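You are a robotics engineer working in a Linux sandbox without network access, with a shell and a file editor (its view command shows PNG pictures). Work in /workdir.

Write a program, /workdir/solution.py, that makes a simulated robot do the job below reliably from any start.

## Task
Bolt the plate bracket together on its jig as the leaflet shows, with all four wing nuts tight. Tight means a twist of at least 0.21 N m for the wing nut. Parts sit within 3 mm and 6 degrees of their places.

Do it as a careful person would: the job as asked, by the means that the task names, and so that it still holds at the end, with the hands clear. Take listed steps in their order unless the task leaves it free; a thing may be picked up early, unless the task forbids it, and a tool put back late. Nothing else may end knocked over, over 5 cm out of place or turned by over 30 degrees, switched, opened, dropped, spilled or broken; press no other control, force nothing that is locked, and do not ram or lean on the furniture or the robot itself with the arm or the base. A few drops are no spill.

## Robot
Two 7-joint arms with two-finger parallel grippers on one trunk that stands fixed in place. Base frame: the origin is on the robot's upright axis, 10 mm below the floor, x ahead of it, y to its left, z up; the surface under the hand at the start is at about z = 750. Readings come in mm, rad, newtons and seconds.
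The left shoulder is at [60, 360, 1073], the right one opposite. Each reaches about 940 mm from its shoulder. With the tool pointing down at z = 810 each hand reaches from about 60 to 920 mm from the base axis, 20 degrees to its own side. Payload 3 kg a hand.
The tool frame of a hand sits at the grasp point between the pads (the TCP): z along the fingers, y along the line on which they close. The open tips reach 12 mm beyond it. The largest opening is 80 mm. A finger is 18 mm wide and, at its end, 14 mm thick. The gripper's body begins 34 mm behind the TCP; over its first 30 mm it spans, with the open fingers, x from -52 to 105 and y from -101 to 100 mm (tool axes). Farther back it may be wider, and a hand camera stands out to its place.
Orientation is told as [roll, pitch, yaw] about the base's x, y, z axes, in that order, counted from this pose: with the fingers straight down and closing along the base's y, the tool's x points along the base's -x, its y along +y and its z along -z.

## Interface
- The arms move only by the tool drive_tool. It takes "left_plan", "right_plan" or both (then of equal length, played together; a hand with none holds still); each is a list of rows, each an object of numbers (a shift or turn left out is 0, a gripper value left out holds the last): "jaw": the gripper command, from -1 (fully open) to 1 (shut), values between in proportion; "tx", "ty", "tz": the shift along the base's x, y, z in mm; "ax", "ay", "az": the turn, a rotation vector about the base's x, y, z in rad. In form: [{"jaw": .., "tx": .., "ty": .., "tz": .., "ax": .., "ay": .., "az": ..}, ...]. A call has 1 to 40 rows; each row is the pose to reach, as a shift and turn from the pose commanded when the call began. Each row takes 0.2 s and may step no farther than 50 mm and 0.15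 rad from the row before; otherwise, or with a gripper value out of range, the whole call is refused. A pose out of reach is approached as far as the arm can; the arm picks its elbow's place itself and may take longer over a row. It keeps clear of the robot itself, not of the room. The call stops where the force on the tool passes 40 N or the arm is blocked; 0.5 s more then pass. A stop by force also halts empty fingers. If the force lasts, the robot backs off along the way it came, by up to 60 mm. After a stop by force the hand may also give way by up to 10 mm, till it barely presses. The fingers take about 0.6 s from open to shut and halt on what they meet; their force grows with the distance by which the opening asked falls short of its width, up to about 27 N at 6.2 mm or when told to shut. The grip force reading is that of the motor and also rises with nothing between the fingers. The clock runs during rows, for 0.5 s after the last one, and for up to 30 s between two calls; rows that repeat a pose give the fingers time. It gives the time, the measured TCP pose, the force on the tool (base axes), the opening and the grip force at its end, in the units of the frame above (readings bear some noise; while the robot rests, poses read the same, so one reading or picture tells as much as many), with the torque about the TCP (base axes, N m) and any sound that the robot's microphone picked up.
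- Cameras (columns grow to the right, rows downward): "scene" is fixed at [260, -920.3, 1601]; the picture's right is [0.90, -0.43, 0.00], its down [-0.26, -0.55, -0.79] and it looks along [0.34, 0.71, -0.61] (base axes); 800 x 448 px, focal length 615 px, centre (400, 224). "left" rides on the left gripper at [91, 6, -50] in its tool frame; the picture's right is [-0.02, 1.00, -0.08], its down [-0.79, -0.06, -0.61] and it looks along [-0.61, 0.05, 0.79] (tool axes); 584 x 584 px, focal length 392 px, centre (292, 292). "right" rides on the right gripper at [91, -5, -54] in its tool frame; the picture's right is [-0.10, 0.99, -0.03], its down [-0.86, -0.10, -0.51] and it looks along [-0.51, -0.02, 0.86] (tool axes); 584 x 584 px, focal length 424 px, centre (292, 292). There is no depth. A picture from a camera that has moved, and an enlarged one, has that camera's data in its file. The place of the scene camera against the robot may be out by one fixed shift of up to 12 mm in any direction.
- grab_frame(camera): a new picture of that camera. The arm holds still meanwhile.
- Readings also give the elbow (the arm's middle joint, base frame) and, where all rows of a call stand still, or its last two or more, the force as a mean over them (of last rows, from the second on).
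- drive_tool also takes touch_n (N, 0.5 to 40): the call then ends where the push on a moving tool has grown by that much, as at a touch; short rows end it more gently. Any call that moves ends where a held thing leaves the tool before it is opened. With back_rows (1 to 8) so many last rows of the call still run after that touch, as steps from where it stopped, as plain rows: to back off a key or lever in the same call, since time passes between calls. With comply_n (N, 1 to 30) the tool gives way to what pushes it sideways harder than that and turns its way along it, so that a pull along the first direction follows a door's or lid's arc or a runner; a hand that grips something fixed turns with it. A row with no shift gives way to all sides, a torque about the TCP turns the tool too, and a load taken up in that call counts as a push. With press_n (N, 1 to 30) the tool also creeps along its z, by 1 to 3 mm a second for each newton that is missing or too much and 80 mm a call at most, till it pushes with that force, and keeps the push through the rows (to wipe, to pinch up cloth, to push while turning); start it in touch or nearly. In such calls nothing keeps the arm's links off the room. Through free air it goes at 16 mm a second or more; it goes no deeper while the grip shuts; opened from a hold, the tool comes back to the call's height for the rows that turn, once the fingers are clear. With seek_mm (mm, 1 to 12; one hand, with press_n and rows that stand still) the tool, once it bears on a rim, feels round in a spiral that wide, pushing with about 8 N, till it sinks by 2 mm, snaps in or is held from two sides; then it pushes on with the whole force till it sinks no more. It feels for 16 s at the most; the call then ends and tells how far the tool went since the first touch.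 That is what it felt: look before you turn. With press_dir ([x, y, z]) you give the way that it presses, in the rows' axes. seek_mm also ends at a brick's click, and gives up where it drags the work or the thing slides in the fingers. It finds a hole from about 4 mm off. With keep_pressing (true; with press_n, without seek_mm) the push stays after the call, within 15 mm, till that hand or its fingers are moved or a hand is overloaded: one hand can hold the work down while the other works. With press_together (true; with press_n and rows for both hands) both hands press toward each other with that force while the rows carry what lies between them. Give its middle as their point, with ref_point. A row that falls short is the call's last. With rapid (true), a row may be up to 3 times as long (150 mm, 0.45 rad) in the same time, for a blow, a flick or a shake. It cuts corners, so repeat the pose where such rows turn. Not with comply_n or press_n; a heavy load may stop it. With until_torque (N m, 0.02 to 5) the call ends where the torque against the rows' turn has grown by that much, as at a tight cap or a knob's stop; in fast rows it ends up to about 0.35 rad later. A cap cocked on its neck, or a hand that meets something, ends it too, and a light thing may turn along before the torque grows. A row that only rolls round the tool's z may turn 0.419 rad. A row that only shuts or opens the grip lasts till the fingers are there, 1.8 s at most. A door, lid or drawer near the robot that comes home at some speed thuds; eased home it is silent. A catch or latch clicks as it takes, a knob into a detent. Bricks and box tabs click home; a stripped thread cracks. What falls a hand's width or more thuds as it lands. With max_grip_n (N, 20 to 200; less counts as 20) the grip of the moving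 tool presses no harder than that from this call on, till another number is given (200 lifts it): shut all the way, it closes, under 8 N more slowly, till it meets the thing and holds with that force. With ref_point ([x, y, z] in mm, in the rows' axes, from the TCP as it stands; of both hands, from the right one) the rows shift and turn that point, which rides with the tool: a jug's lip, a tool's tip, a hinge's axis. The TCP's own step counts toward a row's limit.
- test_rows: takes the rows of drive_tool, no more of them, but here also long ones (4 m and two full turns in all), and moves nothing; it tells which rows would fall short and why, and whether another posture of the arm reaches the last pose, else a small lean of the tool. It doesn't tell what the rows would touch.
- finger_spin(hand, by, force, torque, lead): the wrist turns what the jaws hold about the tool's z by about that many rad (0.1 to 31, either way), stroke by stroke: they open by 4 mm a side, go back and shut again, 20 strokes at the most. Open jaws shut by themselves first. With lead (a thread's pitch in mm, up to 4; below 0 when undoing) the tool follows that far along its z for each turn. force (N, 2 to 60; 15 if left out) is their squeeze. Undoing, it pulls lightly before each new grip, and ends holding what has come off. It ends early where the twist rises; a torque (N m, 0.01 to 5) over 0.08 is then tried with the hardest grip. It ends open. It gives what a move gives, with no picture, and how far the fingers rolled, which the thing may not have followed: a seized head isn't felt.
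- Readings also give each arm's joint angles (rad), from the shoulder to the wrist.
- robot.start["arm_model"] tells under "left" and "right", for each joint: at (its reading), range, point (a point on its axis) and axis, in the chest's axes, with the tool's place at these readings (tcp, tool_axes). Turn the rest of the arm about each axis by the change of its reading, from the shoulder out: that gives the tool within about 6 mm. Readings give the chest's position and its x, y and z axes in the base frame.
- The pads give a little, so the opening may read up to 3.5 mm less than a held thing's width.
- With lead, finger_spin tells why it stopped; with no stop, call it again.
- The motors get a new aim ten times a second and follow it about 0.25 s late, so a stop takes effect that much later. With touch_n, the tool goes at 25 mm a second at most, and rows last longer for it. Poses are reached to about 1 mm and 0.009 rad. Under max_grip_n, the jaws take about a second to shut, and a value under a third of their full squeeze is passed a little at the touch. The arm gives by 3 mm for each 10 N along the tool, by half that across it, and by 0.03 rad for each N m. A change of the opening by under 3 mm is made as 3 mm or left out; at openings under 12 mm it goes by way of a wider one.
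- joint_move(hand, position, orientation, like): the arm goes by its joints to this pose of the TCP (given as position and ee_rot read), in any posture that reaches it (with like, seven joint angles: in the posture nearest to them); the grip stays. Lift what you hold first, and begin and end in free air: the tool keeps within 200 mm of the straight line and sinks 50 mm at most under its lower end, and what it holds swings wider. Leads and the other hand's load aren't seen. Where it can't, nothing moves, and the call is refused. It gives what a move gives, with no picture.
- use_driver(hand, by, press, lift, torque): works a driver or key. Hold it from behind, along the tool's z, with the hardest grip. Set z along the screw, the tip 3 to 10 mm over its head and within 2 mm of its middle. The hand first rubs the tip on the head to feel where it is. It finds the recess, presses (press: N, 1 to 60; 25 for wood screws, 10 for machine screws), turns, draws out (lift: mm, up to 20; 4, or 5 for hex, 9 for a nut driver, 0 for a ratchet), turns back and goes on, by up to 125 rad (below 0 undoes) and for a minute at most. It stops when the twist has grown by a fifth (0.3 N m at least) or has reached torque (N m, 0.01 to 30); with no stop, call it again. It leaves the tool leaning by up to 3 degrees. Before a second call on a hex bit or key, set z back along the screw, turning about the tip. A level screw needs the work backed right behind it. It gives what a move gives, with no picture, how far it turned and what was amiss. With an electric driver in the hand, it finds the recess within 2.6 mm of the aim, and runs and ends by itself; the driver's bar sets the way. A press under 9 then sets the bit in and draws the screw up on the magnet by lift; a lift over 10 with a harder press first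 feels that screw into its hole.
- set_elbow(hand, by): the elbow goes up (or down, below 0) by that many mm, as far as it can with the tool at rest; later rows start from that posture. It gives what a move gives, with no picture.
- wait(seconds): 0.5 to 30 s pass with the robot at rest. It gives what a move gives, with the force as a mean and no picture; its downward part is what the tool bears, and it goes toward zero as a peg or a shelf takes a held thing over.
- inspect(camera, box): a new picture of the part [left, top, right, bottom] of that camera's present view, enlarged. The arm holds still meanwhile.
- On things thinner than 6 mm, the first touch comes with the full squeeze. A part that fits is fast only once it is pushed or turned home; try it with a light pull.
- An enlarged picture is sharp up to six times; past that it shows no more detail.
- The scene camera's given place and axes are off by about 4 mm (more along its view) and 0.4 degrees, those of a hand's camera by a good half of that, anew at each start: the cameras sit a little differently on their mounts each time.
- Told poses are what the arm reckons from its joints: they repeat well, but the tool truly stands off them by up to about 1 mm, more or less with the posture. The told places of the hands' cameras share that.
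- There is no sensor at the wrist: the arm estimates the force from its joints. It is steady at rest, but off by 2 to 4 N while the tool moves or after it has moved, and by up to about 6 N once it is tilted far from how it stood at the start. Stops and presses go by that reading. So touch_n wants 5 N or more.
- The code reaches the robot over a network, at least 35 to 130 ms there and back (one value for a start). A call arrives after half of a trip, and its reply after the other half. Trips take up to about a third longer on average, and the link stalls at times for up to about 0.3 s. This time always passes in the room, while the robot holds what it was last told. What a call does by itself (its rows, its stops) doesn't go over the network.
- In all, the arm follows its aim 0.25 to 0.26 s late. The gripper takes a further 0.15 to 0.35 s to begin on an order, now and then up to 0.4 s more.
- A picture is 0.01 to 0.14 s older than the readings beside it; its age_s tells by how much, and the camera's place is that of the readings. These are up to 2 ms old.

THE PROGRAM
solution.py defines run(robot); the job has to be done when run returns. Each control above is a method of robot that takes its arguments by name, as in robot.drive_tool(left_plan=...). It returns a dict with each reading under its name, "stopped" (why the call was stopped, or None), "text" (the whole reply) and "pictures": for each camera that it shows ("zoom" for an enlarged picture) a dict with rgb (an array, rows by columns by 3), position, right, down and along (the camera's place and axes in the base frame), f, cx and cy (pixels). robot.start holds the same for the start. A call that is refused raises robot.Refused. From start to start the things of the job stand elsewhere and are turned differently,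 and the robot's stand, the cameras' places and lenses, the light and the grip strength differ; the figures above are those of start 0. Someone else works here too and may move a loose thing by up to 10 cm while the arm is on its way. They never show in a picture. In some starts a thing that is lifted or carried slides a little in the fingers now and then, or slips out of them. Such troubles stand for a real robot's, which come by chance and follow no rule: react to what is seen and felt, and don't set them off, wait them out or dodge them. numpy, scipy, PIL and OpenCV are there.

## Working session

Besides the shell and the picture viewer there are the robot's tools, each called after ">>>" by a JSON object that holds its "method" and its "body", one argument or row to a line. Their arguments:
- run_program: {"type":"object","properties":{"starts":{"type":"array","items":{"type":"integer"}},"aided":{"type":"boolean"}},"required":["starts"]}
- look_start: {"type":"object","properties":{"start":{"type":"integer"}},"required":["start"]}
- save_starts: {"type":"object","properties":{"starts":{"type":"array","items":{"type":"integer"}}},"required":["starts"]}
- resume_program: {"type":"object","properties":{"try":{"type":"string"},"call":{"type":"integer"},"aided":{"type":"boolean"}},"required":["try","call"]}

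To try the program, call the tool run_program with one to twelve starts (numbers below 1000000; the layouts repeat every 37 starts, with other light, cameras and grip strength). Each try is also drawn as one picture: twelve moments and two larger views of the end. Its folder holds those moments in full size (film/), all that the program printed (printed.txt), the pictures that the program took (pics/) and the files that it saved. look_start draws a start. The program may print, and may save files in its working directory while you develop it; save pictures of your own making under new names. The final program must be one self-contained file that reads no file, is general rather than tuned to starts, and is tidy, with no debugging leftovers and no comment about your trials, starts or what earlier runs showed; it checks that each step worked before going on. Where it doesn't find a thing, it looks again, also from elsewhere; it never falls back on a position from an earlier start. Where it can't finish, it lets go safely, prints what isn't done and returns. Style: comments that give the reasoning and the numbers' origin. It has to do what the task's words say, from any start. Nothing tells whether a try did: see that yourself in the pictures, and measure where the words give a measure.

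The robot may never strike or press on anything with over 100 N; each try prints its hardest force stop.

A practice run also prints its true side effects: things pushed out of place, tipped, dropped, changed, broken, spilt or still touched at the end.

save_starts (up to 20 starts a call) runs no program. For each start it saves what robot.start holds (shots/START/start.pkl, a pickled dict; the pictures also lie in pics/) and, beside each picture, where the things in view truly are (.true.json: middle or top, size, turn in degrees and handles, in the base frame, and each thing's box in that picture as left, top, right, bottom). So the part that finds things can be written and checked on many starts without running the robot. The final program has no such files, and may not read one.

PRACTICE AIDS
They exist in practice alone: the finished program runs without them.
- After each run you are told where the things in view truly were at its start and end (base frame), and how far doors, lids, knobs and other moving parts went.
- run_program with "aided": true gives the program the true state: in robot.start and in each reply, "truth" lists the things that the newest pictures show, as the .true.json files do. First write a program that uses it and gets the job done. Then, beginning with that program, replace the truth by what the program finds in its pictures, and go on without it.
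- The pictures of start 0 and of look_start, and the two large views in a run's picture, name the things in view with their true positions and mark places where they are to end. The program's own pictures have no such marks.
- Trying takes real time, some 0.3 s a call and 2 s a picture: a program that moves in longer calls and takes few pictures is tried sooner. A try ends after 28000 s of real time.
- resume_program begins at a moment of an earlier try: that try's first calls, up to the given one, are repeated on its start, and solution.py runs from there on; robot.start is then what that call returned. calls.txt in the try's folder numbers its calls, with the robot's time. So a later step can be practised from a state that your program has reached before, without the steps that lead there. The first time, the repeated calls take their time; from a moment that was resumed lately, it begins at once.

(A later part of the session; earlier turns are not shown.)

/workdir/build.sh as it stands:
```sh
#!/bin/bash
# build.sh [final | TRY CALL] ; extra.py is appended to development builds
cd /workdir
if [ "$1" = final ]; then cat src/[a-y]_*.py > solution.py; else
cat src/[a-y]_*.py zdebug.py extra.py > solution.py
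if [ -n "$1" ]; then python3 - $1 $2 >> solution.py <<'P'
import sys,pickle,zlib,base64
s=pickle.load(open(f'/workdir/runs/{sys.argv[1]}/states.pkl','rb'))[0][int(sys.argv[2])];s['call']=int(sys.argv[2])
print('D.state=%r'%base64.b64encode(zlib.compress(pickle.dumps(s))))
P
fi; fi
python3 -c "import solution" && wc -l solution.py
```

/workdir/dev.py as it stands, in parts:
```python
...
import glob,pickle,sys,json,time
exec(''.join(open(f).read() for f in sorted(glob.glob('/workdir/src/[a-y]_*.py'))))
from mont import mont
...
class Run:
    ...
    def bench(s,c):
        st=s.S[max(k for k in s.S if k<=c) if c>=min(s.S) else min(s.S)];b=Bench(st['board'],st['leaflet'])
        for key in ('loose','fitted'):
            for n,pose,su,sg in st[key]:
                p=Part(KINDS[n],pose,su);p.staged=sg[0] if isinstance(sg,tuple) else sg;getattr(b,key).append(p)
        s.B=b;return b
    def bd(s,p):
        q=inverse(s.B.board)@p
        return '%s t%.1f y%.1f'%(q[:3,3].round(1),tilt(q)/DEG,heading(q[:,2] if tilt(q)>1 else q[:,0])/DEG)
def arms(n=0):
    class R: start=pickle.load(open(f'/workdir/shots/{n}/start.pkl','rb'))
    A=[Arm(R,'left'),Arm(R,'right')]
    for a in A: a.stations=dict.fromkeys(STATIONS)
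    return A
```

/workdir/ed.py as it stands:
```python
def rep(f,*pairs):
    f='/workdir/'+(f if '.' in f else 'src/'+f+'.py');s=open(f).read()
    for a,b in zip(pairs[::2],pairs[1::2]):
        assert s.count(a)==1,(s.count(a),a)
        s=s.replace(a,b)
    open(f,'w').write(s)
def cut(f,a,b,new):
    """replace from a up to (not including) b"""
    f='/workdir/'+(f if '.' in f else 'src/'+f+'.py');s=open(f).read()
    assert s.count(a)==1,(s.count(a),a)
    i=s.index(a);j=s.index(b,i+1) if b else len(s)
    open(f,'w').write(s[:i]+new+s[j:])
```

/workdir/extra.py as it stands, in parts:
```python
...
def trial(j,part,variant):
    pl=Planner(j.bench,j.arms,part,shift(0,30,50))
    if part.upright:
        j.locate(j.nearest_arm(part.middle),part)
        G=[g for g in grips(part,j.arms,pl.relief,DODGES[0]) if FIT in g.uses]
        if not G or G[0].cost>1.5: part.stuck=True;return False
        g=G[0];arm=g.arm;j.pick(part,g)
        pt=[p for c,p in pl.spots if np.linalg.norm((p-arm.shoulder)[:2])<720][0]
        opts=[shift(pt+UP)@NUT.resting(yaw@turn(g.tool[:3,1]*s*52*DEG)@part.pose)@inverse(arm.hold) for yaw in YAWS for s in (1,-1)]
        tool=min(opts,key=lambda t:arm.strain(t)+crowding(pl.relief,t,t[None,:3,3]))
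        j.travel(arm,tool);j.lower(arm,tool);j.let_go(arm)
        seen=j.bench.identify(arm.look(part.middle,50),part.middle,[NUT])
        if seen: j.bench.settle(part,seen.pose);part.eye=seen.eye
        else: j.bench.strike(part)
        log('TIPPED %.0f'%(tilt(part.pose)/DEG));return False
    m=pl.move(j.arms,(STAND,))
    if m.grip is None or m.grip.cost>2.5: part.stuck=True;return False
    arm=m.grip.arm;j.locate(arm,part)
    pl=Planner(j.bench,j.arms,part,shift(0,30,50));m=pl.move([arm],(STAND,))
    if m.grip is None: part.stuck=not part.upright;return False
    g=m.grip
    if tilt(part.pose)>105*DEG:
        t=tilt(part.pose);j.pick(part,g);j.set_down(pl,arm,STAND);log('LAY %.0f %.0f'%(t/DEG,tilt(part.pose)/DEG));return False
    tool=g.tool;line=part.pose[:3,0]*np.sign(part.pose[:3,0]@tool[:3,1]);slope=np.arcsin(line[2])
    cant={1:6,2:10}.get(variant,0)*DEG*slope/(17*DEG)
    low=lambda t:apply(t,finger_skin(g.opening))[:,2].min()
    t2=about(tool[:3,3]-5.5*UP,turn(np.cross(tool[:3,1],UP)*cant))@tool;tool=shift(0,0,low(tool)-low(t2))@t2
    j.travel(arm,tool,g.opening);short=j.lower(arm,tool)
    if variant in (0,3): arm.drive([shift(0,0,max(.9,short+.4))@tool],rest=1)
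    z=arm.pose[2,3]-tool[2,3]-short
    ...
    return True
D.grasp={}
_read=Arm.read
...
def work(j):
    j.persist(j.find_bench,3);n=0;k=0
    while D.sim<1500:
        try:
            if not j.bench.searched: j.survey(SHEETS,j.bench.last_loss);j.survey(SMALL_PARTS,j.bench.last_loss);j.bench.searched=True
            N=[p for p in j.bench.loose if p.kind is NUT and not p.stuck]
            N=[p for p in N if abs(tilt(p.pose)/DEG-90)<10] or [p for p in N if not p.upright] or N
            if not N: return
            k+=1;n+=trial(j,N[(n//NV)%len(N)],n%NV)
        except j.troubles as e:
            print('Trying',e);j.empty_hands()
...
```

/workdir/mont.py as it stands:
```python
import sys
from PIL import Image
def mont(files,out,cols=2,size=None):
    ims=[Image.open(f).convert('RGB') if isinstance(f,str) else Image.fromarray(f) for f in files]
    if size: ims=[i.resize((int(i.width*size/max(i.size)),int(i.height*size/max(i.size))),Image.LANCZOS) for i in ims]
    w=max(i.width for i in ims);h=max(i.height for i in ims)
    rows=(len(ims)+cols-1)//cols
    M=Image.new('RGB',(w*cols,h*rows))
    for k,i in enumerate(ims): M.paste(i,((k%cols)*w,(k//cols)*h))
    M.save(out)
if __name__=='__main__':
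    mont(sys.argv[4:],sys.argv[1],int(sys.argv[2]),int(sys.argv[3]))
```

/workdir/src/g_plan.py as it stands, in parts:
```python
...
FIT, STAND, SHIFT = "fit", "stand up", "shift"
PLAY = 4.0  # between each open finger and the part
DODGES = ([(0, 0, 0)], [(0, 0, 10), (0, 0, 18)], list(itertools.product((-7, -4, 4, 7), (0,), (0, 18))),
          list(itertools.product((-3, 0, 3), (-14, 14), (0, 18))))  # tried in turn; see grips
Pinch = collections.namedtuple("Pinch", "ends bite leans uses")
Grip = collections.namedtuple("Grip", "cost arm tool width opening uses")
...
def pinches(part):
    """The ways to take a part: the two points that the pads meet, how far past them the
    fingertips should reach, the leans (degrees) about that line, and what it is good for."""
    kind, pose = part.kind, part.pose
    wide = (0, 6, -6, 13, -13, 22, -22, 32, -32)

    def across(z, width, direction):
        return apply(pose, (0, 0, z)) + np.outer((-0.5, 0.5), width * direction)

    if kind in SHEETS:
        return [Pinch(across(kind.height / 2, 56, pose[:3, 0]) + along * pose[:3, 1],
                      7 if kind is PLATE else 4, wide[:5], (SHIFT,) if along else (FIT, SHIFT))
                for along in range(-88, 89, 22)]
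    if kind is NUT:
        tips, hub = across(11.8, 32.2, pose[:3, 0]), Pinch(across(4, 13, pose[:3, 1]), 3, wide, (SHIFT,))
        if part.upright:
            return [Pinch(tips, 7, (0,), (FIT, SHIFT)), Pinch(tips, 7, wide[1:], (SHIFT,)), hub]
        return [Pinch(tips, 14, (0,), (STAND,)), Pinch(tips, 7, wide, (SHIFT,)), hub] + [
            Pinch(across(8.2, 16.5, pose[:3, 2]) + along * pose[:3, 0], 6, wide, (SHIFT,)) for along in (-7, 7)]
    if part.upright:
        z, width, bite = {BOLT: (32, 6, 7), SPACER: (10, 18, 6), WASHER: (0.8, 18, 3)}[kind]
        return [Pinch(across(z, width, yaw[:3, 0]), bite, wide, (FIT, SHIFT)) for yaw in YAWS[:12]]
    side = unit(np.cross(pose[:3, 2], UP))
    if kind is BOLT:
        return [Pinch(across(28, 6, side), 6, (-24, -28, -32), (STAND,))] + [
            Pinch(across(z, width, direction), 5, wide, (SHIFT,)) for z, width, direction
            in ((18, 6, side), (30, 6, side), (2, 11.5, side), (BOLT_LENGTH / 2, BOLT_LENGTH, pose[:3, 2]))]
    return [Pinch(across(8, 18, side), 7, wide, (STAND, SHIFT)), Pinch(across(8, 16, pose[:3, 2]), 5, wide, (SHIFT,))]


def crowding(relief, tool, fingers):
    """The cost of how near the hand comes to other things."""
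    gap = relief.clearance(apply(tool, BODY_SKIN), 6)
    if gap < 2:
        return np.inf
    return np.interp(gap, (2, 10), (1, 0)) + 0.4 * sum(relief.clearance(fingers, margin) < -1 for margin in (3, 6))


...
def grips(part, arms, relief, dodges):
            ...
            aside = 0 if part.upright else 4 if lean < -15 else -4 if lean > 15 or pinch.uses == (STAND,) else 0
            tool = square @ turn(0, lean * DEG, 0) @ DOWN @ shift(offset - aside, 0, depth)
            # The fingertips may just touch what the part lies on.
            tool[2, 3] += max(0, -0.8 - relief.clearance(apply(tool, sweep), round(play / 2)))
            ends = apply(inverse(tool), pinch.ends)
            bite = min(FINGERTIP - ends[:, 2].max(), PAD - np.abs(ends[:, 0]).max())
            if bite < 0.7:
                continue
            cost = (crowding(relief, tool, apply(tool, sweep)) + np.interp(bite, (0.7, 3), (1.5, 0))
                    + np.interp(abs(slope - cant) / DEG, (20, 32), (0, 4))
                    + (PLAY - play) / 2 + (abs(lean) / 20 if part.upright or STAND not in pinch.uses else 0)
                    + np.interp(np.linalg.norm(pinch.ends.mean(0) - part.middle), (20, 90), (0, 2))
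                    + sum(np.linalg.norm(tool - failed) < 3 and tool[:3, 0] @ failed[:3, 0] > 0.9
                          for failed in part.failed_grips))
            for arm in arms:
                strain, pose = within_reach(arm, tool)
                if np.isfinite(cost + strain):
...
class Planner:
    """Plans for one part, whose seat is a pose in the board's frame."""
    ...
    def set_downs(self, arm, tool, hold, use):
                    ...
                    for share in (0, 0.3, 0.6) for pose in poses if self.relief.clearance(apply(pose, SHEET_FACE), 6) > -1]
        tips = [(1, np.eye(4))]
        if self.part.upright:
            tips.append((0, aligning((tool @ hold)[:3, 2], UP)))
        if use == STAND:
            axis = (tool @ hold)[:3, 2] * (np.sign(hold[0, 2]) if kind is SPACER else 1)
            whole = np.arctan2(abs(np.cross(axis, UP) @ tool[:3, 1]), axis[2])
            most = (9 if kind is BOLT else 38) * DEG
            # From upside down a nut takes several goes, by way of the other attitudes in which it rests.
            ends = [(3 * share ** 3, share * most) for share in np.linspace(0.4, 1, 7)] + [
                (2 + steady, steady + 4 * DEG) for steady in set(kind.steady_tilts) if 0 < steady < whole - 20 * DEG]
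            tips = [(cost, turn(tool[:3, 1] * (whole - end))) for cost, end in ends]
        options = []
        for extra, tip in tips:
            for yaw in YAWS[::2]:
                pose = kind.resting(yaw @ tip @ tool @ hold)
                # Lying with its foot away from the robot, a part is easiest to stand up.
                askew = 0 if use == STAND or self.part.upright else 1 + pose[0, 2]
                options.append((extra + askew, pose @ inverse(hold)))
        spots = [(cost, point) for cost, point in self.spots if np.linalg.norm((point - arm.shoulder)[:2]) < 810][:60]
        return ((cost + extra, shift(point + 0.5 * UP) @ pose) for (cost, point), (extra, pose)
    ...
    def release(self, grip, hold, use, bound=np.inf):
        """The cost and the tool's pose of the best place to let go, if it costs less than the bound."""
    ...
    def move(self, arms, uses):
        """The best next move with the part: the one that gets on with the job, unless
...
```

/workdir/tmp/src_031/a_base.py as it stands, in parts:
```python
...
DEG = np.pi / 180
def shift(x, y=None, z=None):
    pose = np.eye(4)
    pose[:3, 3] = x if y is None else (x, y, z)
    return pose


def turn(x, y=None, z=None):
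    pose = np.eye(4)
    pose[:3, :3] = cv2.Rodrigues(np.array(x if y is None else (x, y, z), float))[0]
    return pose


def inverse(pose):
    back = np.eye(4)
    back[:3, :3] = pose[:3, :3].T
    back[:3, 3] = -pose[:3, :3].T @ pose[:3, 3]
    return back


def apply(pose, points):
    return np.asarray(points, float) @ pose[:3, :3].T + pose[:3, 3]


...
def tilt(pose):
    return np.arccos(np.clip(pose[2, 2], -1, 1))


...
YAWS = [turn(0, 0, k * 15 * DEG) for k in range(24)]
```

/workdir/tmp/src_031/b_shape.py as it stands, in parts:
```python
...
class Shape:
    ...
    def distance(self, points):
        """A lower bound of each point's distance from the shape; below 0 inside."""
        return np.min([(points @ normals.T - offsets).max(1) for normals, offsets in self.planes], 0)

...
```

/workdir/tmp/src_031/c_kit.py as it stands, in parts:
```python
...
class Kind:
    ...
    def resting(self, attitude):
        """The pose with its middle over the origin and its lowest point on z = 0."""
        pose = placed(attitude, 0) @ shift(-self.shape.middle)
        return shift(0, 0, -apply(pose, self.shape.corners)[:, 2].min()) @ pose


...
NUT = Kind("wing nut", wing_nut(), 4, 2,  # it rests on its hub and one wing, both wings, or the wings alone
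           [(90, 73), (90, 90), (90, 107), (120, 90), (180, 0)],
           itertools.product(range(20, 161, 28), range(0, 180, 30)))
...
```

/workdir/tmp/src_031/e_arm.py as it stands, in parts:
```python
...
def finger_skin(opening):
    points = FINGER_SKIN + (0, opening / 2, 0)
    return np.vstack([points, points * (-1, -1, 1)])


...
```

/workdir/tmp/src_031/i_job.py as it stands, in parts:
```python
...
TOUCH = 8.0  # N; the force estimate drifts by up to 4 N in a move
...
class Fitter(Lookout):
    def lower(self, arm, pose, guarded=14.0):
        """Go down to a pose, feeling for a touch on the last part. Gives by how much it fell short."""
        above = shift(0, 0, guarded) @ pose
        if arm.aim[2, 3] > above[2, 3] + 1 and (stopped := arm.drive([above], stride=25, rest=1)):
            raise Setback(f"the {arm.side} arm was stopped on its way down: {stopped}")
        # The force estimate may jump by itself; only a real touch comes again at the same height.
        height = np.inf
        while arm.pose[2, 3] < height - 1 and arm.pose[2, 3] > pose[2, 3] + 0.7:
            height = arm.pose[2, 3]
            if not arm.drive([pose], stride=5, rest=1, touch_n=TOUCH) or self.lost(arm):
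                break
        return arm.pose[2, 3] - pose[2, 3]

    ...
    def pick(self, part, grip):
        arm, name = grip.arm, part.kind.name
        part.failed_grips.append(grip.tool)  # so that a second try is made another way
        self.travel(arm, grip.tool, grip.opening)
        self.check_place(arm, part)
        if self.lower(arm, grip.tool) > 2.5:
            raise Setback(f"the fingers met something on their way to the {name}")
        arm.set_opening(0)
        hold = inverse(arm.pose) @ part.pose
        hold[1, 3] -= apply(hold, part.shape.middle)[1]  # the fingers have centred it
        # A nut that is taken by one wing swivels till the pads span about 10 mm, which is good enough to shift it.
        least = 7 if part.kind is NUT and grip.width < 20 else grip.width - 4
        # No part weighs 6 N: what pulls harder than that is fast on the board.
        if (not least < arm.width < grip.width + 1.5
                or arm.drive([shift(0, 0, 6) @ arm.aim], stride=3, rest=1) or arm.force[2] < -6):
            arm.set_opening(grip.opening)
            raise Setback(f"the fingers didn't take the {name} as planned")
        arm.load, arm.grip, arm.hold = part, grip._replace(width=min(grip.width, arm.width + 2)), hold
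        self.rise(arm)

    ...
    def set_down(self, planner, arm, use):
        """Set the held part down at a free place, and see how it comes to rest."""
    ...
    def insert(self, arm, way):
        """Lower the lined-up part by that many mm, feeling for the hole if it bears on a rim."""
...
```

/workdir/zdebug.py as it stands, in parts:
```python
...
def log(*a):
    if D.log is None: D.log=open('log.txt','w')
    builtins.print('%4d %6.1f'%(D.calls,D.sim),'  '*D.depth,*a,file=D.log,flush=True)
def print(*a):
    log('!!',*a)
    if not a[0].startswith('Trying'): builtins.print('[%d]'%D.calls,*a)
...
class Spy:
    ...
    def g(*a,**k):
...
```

```bash
cd /workdir && cat > tmp/e.py <<'E'
import sys;sys.path.insert(0,'/workdir')
from ed import *
cut('g_plan','''    if kind is NUT:
        tips, hub''','''    if part.upright:
        z, width''','''    if kind is NUT:
        tips, hub = across(11.8, 32.2, pose[:3, 0]), Pinch(across(4, 13, pose[:3, 1]), 3, wide, (SHIFT,))
        if part.upright:
            return [Pinch(tips, 7, (0,), (FIT, SHIFT)), Pinch(tips, 7, wide[1:], (SHIFT,)), hub]
        # On its hub's side a nut rolls till one tip touches the board, and that tip may slip under
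        # the finger. The raised wing, taken across its nearly parallel edges, is the safer hold.
        risk = 3 if abs(pose[2, 2]) < 0.3 else 0
        return [Pinch(tips, 14, (0,), (STAND,), risk), Pinch(tips, 7, wide, (SHIFT,), risk), hub] + [
            pinch for side in (1, -1) for pinch in (
                Pinch(apply(pose, WING_GRIP * (side, 1, 1)), 7, (0, -8, -14), (STAND, SHIFT)),
                Pinch(across(8.2, 16.5, pose[:3, 2]) + 7 * side * pose[:3, 0], 6, wide, (SHIFT,), 1))]
''')
rep('g_plan','''"ends bite leans uses")''','''"ends bite leans uses risk", defaults=[0])''',
'''PLAY = 4.0''','''WING_GRIP = np.array([(18.0, 0, 14.4), (10.7, 0, 18.6)])  # the pads' middles, so far out that they clear the hub by 3 mm
PLAY = 4.0''',
'''            cost = (crowding(''','''            cost = (pinch.risk + crowding(''')
cut('g_plan','''            # From upside down a nut''','''        options = []''','''            tips = [turn(tool[:3, 1] * (whole - short)) for short in np.linspace(0.2, 1, 9) * most]
            shares = [np.arccos(tip[2, :3] @ axis) / most for tip in tips]
            tips = [(3 * share ** 3, tip) for share, tip in zip(shares, tips) if 0.35 < share < 1.01]
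            # From upside down a nut takes several goes, by way of the other attitudes in which it rests.
            tips += [(2 + steady, turn(tool[:3, 1] * (whole - steady - 4 * DEG)))
                     for steady in set(kind.steady_tilts) if 0 < steady < np.arccos(axis[2]) - 20 * DEG]
''')
rep('i_job','stride=5, rest=1, touch_n=TOUCH','stride=3.5, rest=1, touch_n=TOUCH',
'least = 7 if part.kind is NUT and grip.width < 20 else grip.width - 4','least = 6 if part.kind is NUT and grip.width < 20 else grip.width - 4')
cut('extra.py','''    if tilt(part.pose)>105*DEG:''','''D.grasp={}''','''    t=tilt(part.pose);slope=np.arcsin(part.pose[2,0]);j.pick(part,g);w=arm.width;j.set_down(pl,arm,STAND)
    log('TRIAL %.0f s%.0f w%.0f/%.1f => %.0f'%(t/DEG,slope/DEG,g.width,w,tilt(part.pose)/DEG));return True
''')
rep('extra.py','NV=5','NV=2',"N=[p for p in N if abs(tilt(p.pose)/DEG-90)<10] or [p for p in N if not p.upright] or N","N=[p for p in N if not p.upright] or N",'s*52*DEG','s*54*DEG')
E
python3 tmp/e.py; cat > tmp/a.py <<'E'
import sys;sys.path.insert(0,'/workdir')
from dev import *
A=arms(0)
R=Run('031_start121');b=R.bench(486)
p=[p for p in b.loose if p.staged][0]
for t,r in ((90,73),(90,90),(121,90)):
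  for yaw in YAWS[::6]:
    p.pose=b.board@shift(-180,-160,0)@NUT.resting(yaw@turn(0,t*DEG,0)@turn(0,0,r*DEG))
    pl=Planner(b,A,p,shift(0,30,45));t0=time.time();m=pl.move(A,(FIT,STAND,SHIFT));hold=inverse(m.grip.tool)@p.pose
    c,tool=pl.release(m.grip,hold,m.use)
    gap=min(NUT.shape.distance(apply(inverse(p.pose)@shift(0,0,z)@m.grip.tool,finger_skin(m.grip.opening))).min() for z in range(0,15))
    print(R.bd(p.pose),m.use,'%.1f %.1f w%.0f'%(m.cost,m.grip.cost,m.grip.width),'lean %.0f gap %.1f'%(180-tilt(m.grip.tool)/DEG,gap),'-> lean %.0f'%(180-tilt(tool)/DEG),R.bd(tool@hold),'%.1fs'%(time.time()-t0))
E
python3 tmp/a.py; ./build.sh
```

```text
[-188.3 -160.     6.5] t90.0 y0.0 stand up 2.6 0.0 w8 lean 14 gap 1.4 -> lean 61 [-181.9 -104.2    4.1] t34.2 y78.4 2.5s
[-180.  -168.3    6.5] t90.0 y90.0 stand up 2.8 0.0 w8 lean 14 gap 1.4 -> lean 61 [-181.9 -284.2    4.1] t34.2 y78.4 2.8s
[-171.8 -160.     6.5] t90.0 y-180.0 stand up 2.8 0.0 w8 lean 14 gap 1.4 -> lean 61 [-181.9 -104.2    4.1] t34.2 y78.4 4.2s
[-180.  -151.8    6.5] t90.0 y-90.0 stand up 2.7 0.0 w8 lean 14 gap 1.4 -> lean 61 [-181.9 -104.2    4.1] t34.2 y78.3 2.4s
[-188.3 -160.     6.5] t90.0 y0.0 stand up 2.5 0.0 w8 lean 14 gap 2.0 -> lean 61 [-181.9   15.9    4.1] t33.2 y98.6 4.1s
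[-180.  -168.3    6.5] t90.0 y90.0 stand up 2.6 0.0 w8 lean 14 gap 2.0 -> lean 61 [-181.9 -264.1    4.1] t33.2 y98.7 3.9s
[-171.8 -160.     6.5] t90.0 y-180.0 stand up 2.6 0.0 w8 lean 14 gap 2.0 -> lean 61 [-181.9  -95.9    4.1] t33.2 y81.3 5.9s
[-180.  -151.8    6.5] t90.0 y-90.0 stand up 2.5 0.0 w8 lean 14 gap 1.9 -> lean 61 [-181.9  -95.9    4.1] t33.2 y81.3 3.1s
[-187.1 -160.     9.7] t121.0 y0.0 stand up 3.7 0.0 w32 lean 0 gap 3.7 -> lean 27 [-108.2 -120.     7.5] t94.0 y0.0 6.3s
[-180.  -167.1    9.7] t121.0 y90.0 stand up 3.8 0.0 w32 lean 0 gap 3.7 -> lean 27 [-108.2 -120.     7.5] t94.0 y0.0 4.5s
[-172.9 -160.     9.7] t121.0 y-180.0 stand up 3.8 0.0 w32 lean 0 gap 3.7 -> lean 27 [-104.1 -127.1    7.5] t94.0 y60.0 6.9s
[-180.  -152.9    9.7] t121.0 y-90.0 stand up 3.7 0.0 w32 lean 0 gap 3.7 -> lean 27 [-107.1 -115.9    7.5] t94.0 y-30.0 4.1s
2212 solution.py
```

```bash
cd /workdir && cat > tmp/e.py <<'E'
import sys;sys.path.insert(0,'/workdir')
from ed import *
rep('i_job','''hold[1, 3] -= apply(hold, part.shape.middle)[1]  #''','''hold[1, 3] = (inverse(grip.tool) @ part.pose)[1, 3]  #''')
E
python3 tmp/e.py; ./build.sh
```

```text
2212 solution.py
```

>>> {"method": "run_program", "body": {
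  "starts": [115,121,89,47,52],
  "aided": true
}}

```text
start 115: the program ran to its end; ended at 1508 s after 883 calls; force stops 0; side effects: none; picture: runs/034_start115/film.png
truly, at the start (base frame, mm): slim bracket plate middle [602.0, 305.0, 756.0], turned 97.0 degrees; grey felt liner middle [672.0, 513.0, 757.0], turned -6.0 degrees; slim bracket plate middle [660.0, 620.0, 756.0], turned -1.0 degrees; long bolt middle [618.0, 444.0, 760.0], turned 38.0 degrees; white spacer middle [543.0, 385.0, 749.0], turned -150.0 degrees; wide washer middle [672.0, 142.0, 751.0], turned -103.0 degrees; long bolt middle [728.0, 142.0, 760.0], turned 109.0 degrees; white spacer middle [570.0, -83.0, 749.0], turned -39.0 degrees; wide washer middle [680.0, 85.0, 751.0], turned 96.0 degrees; long bolt middle [790.0, 64.0, 760.0], turned 166.0 degrees; white spacer middle [841.0, 142.0, 749.0], turned 80.0 degrees; wide washer middle [687.0, 27.0, 751.0], turned 105.0 degrees; long bolt middle [863.0, 215.0, 751.0], turned -46.0 degrees; white spacer middle [677.0, -89.0, 740.0], turned -28.0 degrees; wide washer middle [694.0, -31.0, 751.0], turned -107.0 degrees; wing nut middle [801.0, 5.0, 747.0], turned 80.0 degrees
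truly, at the end (base frame, mm): slim bracket plate middle [602.0, 305.0, 756.0], turned 97.0 degrees; grey felt liner middle [672.0, 513.0, 757.0], turned -6.0 degrees; slim bracket plate middle [660.0, 620.0, 756.0], turned -1.0 degrees; long bolt middle [618.0, 444.0, 760.0], turned 38.0 degrees; white spacer middle [543.0, 385.0, 749.0], turned -150.0 degrees; wide washer middle [672.0, 142.0, 751.0], turned -103.0 degrees; long bolt middle [728.0, 142.0, 760.0], turned 109.0 degrees; white spacer middle [570.0, -83.0, 749.0], turned -39.0 degrees; wide washer middle [680.0, 85.0, 751.0], turned 96.0 degrees; long bolt middle [790.0, 64.0, 760.0], turned 166.0 degrees; white spacer middle [841.0, 142.0, 749.0], turned 80.0 degrees; wide washer middle [687.0, 27.0, 751.0], turned 105.0 degrees; long bolt middle [863.0, 215.0, 751.0], turned -46.0 degrees; white spacer middle [677.0, -89.0, 740.0], turned -28.0 degrees; wide washer middle [694.0, -31.0, 751.0], turned -107.0 degrees; wing nut middle [800.0, 3.0, 747.0], turned 80.0 degrees
[881] The bracket is bolted together, with all four wing nuts tight.
[883] fitted 0 real 1108 MB 411

start 121: the program ran to its end; ended at 1526 s after 892 calls; force stops 0; side effects: none; picture: runs/034_start121/film.png
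truly, at the start (base frame, mm): slim bracket plate middle [609.0, 149.0, 773.0], turned 87.0 degrees; grey felt liner middle [710.0, 348.0, 774.0], turned 155.0 degrees; slim bracket plate middle [722.0, 453.0, 773.0], turned 167.0 degrees; long bolt middle [541.0, 79.0, 777.0], turned -51.0 degrees; white spacer middle [823.0, -151.0, 766.0], turned 63.0 degrees; wide washer middle [650.0, -24.0, 769.0], turned 69.0 degrees; long bolt middle [770.0, -63.0, 777.0], turned -179.0 degrees; white spacer middle [818.0, -203.0, 766.0], turned -117.0 degrees; wide washer middle [648.0, -81.0, 769.0], turned 104.0 degrees; long bolt middle [667.0, 32.0, 777.0], turned -121.0 degrees; white spacer middle [829.0, 154.0, 766.0], turned 4.0 degrees; wide washer middle [645.0, -139.0, 769.0], turned 99.0 degrees; long bolt middle [693.0, -61.0, 777.0], turned -32.0 degrees; white spacer middle [601.0, -238.0, 766.0], turned 82.0 degrees; wide washer middle [642.0, -197.0, 769.0], turned 90.0 degrees; wing nut middle [521.0, -120.0, 764.0], turned -12.0 degrees
truly, at the end (base frame, mm): slim bracket plate middle [609.0, 149.0, 773.0], turned 87.0 degrees; grey felt liner middle [710.0, 348.0, 774.0], turned 155.0 degrees; slim bracket plate middle [722.0, 453.0, 773.0], turned 167.0 degrees; long bolt middle [541.0, 79.0, 777.0], turned -51.0 degrees; white spacer middle [823.0, -151.0, 766.0], turned 63.0 degrees; wide washer middle [650.0, -24.0, 769.0], turned 69.0 degrees; long bolt middle [770.0, -63.0, 777.0], turned -179.0 degrees; white spacer middle [818.0, -203.0, 766.0], turned -117.0 degrees; wide washer middle [648.0, -81.0, 769.0], turned 104.0 degrees; long bolt middle [667.0, 32.0, 777.0], turned -121.0 degrees; white spacer middle [829.0, 154.0, 766.0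], turned 4.0 degrees; wide washer middle [645.0, -139.0, 769.0], turned 99.0 degrees; long bolt middle [693.0, -61.0, 777.0], turned -32.0 degrees; white spacer middle [601.0, -238.0, 766.0], turned 82.0 degrees; wide washer middle [642.0, -197.0, 769.0], turned 90.0 degrees; wing nut middle [543.0, 9.0, 766.0], turned 66.0 degrees
[890] The bracket is bolted together, with all four wing nuts tight.
[892] fitted 0 real 1103 MB 408

start 89: the program ran to its end; ended at 1551 s after 728 calls; force stops 1, the hardest at 40 N; side effects: none; picture: runs/034_start89/film.png
truly, at the start (base frame, mm): slim bracket plate middle [533.0, 43.0, 761.0], turned 85.0 degrees; grey felt liner middle [652.0, 235.0, 762.0], turned -179.0 degrees; slim bracket plate middle [656.0, 340.0, 761.0], turned -22.0 degrees; long bolt middle [499.0, -198.0, 765.0], turned 175.0 degrees; white spacer middle [613.0, -347.0, 753.0], turned 40.0 degrees; wide washer middle [568.0, -131.0, 756.0], turned -82.0 degrees; white spacer middle [730.0, -311.0, 753.0], turned -144.0 degrees; wide washer middle [562.0, -189.0, 756.0], turned -112.0 degrees; long bolt middle [521.0, -135.0, 765.0], turned -126.0 degrees; white spacer middle [758.0, -72.0, 753.0], turned -120.0 degrees; wide washer middle [557.0, -247.0, 756.0], turned 89.0 degrees; long bolt middle [509.0, -250.0, 765.0], turned -93.0 degrees; white spacer middle [422.0, -222.0, 753.0], turned 91.0 degrees; wide washer middle [551.0, -305.0, 756.0], turned 84.0 degrees; wing nut middle [446.0, -62.0, 752.0], turned 16.0 degrees; wing nut middle [774.0, -99.0, 745.0], turned -67.0 degrees
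truly, at the end (base frame, mm): slim bracket plate middle [533.0, 43.0, 761.0], turned 84.0 degrees; grey felt liner middle [662.0, 197.0, 758.0], turned 163.0 degrees; slim bracket plate middle [656.0, 340.0, 761.0], turned -22.0 degrees; long bolt middle [499.0, -198.0, 765.0], turned 175.0 degrees; white spacer middle [613.0, -347.0, 753.0], turned 40.0 degrees; wide washer middle [568.0, -132.0, 756.0], turned -82.0 degrees; white spacer middle [730.0, -311.0, 753.0], turned -144.0 degrees; wide washer middle [562.0, -189.0, 756.0], turned -112.0 degrees; long bolt middle [521.0, -135.0, 765.0], turned -125.0 degrees; white spacer middle [758.0, -72.0, 753.0], turned -120.0 degrees; wide washer middle [557.0, -247.0, 756.0], turned 89.0 degrees; long bolt middle [509.0, -250.0, 765.0], turned -93.0 degrees; white spacer middle [422.0, -222.0, 753.0], turned 91.0 degrees; wide washer middle [551.0, -305.0, 756.0], turned 84.0 degrees; wing nut middle [511.0, 269.0, 754.0], turned 86.0 degrees; wing nut middle [774.0, -99.0, 745.0], turned -67.0 degrees
[726] The bracket is bolted together, with all four wing nuts tight.
[728] fitted 0 real 1195 MB 400

start 47: the program ran to its end; ended at 314 s after 149 calls; force stops 0; side effects: pb nut2 is still touched; picture: runs/034_start47/film.png
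truly, at the start (base frame, mm): slim bracket plate middle [609.0, 149.0, 772.0], turned 87.0 degrees; grey felt liner middle [710.0, 348.0, 773.0], turned 155.0 degrees; slim bracket plate middle [722.0, 453.0, 772.0], turned 167.0 degrees; long bolt middle [541.0, 79.0, 776.0], turned -51.0 degrees; white spacer middle [823.0, -151.0, 764.0], turned 63.0 degrees; wide washer middle [650.0, -24.0, 767.0], turned 69.0 degrees; long bolt middle [770.0, -63.0, 776.0], turned -179.0 degrees; white spacer middle [818.0, -203.0, 764.0], turned -117.0 degrees; wide washer middle [648.0, -81.0, 767.0], turned 104.0 degrees; long bolt middle [667.0, 32.0, 776.0], turned -121.0 degrees; white spacer middle [829.0, 154.0, 764.0], turned 4.0 degrees; wide washer middle [645.0, -139.0, 767.0], turned 99.0 degrees; long bolt middle [693.0, -61.0, 776.0], turned -32.0 degrees; white spacer middle [601.0, -238.0, 764.0], turned 82.0 degrees; wide washer middle [642.0, -197.0, 767.0], turned 90.0 degrees; wing nut middle [521.0, -120.0, 763.0], turned -12.0 degrees
truly, at the end (base frame, mm): slim bracket plate middle [609.0, 149.0, 772.0], turned 87.0 degrees; grey felt liner middle [710.0, 348.0, 773.0], turned 155.0 degrees; slim bracket plate middle [722.0, 453.0, 772.0], turned 167.0 degrees; long bolt middle [541.0, 79.0, 776.0], turned -51.0 degrees; wide washer middle [650.0, -24.0, 767.0], turned 69.0 degrees; long bolt middle [770.0, -63.0, 776.0], turned -179.0 degrees; wide washer middle [648.0, -81.0, 767.0], turned 104.0 degrees; long bolt middle [667.0, 32.0, 776.0], turned -121.0 degrees; white spacer middle [829.0, 154.0, 764.0], turned 4.0 degrees; long bolt middle [693.0, -61.0, 776.0], turned -32.0 degrees; white spacer middle [601.0, -238.0, 764.0], turned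 82.0 degrees; wide washer middle [642.0, -197.0, 767.0], turned 90.0 degrees; wing nut middle [543.0, 27.0, 765.0], turned 60.0 degrees; wing nut middle [847.0, -56.0, 754.0], turned -71.0 degrees; wing nut middle [576.0, 92.0, 858.0], turned -79.0 degrees; wing nut middle [594.0, -86.0, 765.0], turned 57.0 degrees
[143] Not finished: the left arm fell short of a pose. Parts still to fit: {'bolt': 4, 'plate': 2, 'liner': 1, 'spacer': 4, 'washer': 4, 'wing nut': 4}. Wing nuts tight: 0 of 4.
[149] fitted 0 real 277 MB 371

start 52: the program ran to its end; ended at 1530 s after 713 calls; force stops 0; side effects: none; picture: runs/034_start52/film.png
truly, at the start (base frame, mm): slim bracket plate middle [533.0, 43.0, 767.0], turned 85.0 degrees; grey felt liner middle [652.0, 235.0, 768.0], turned -179.0 degrees; slim bracket plate middle [656.0, 340.0, 767.0], turned -22.0 degrees; long bolt middle [499.0, -198.0, 771.0], turned 175.0 degrees; white spacer middle [613.0, -347.0, 759.0], turned 40.0 degrees; wide washer middle [568.0, -131.0, 762.0], turned -82.0 degrees; long bolt middle [449.0, 7.0, 771.0], turned 23.0 degrees; white spacer middle [730.0, -311.0, 759.0], turned -144.0 degrees; wide washer middle [562.0, -189.0, 762.0], turned -112.0 degrees; long bolt middle [521.0, -135.0, 771.0], turned -126.0 degrees; white spacer middle [758.0, -72.0, 759.0], turned -120.0 degrees; wide washer middle [557.0, -247.0, 762.0], turned 89.0 degrees; long bolt middle [509.0, -250.0, 771.0], turned -93.0 degrees; white spacer middle [422.0, -222.0, 759.0], turned 91.0 degrees; wide washer middle [551.0, -305.0, 762.0], turned 84.0 degrees; wing nut middle [446.0, -62.0, 758.0], turned 16.0 degrees
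truly, at the end (base frame, mm): slim bracket plate middle [531.0, 41.0, 767.0], turned 83.0 degrees; grey felt liner middle [658.0, 234.0, 768.0], turned 179.0 degrees; slim bracket plate middle [656.0, 340.0, 767.0], turned -22.0 degrees; long bolt middle [499.0, -198.0, 771.0], turned 175.0 degrees; white spacer middle [613.0, -347.0, 759.0], turned 40.0 degrees; wide washer middle [568.0, -132.0, 762.0], turned -82.0 degrees; long bolt middle [449.0, 7.0, 771.0], turned 23.0 degrees; white spacer middle [730.0, -311.0, 759.0], turned -144.0 degrees; wide washer middle [562.0, -189.0, 762.0], turned -112.0 degrees; long bolt middle [521.0, -135.0, 771.0], turned -126.0 degrees; white spacer middle [758.0, -72.0, 759.0], turned -120.0 degrees; wide washer middle [557.0, -247.0, 762.0], turned 89.0 degrees; long bolt middle [509.0, -250.0, 771.0], turned -92.0 degrees; white spacer middle [422.0, -222.0, 759.0], turned 91.0 degrees; wide washer middle [551.0, -305.0, 762.0], turned 84.0 degrees; wing nut middle [512.0, 286.0, 758.0], turned 140.0 degrees
[711] The bracket is bolted together, with all four wing nuts tight.
[713] fitted 0 real 1145 MB 384
```

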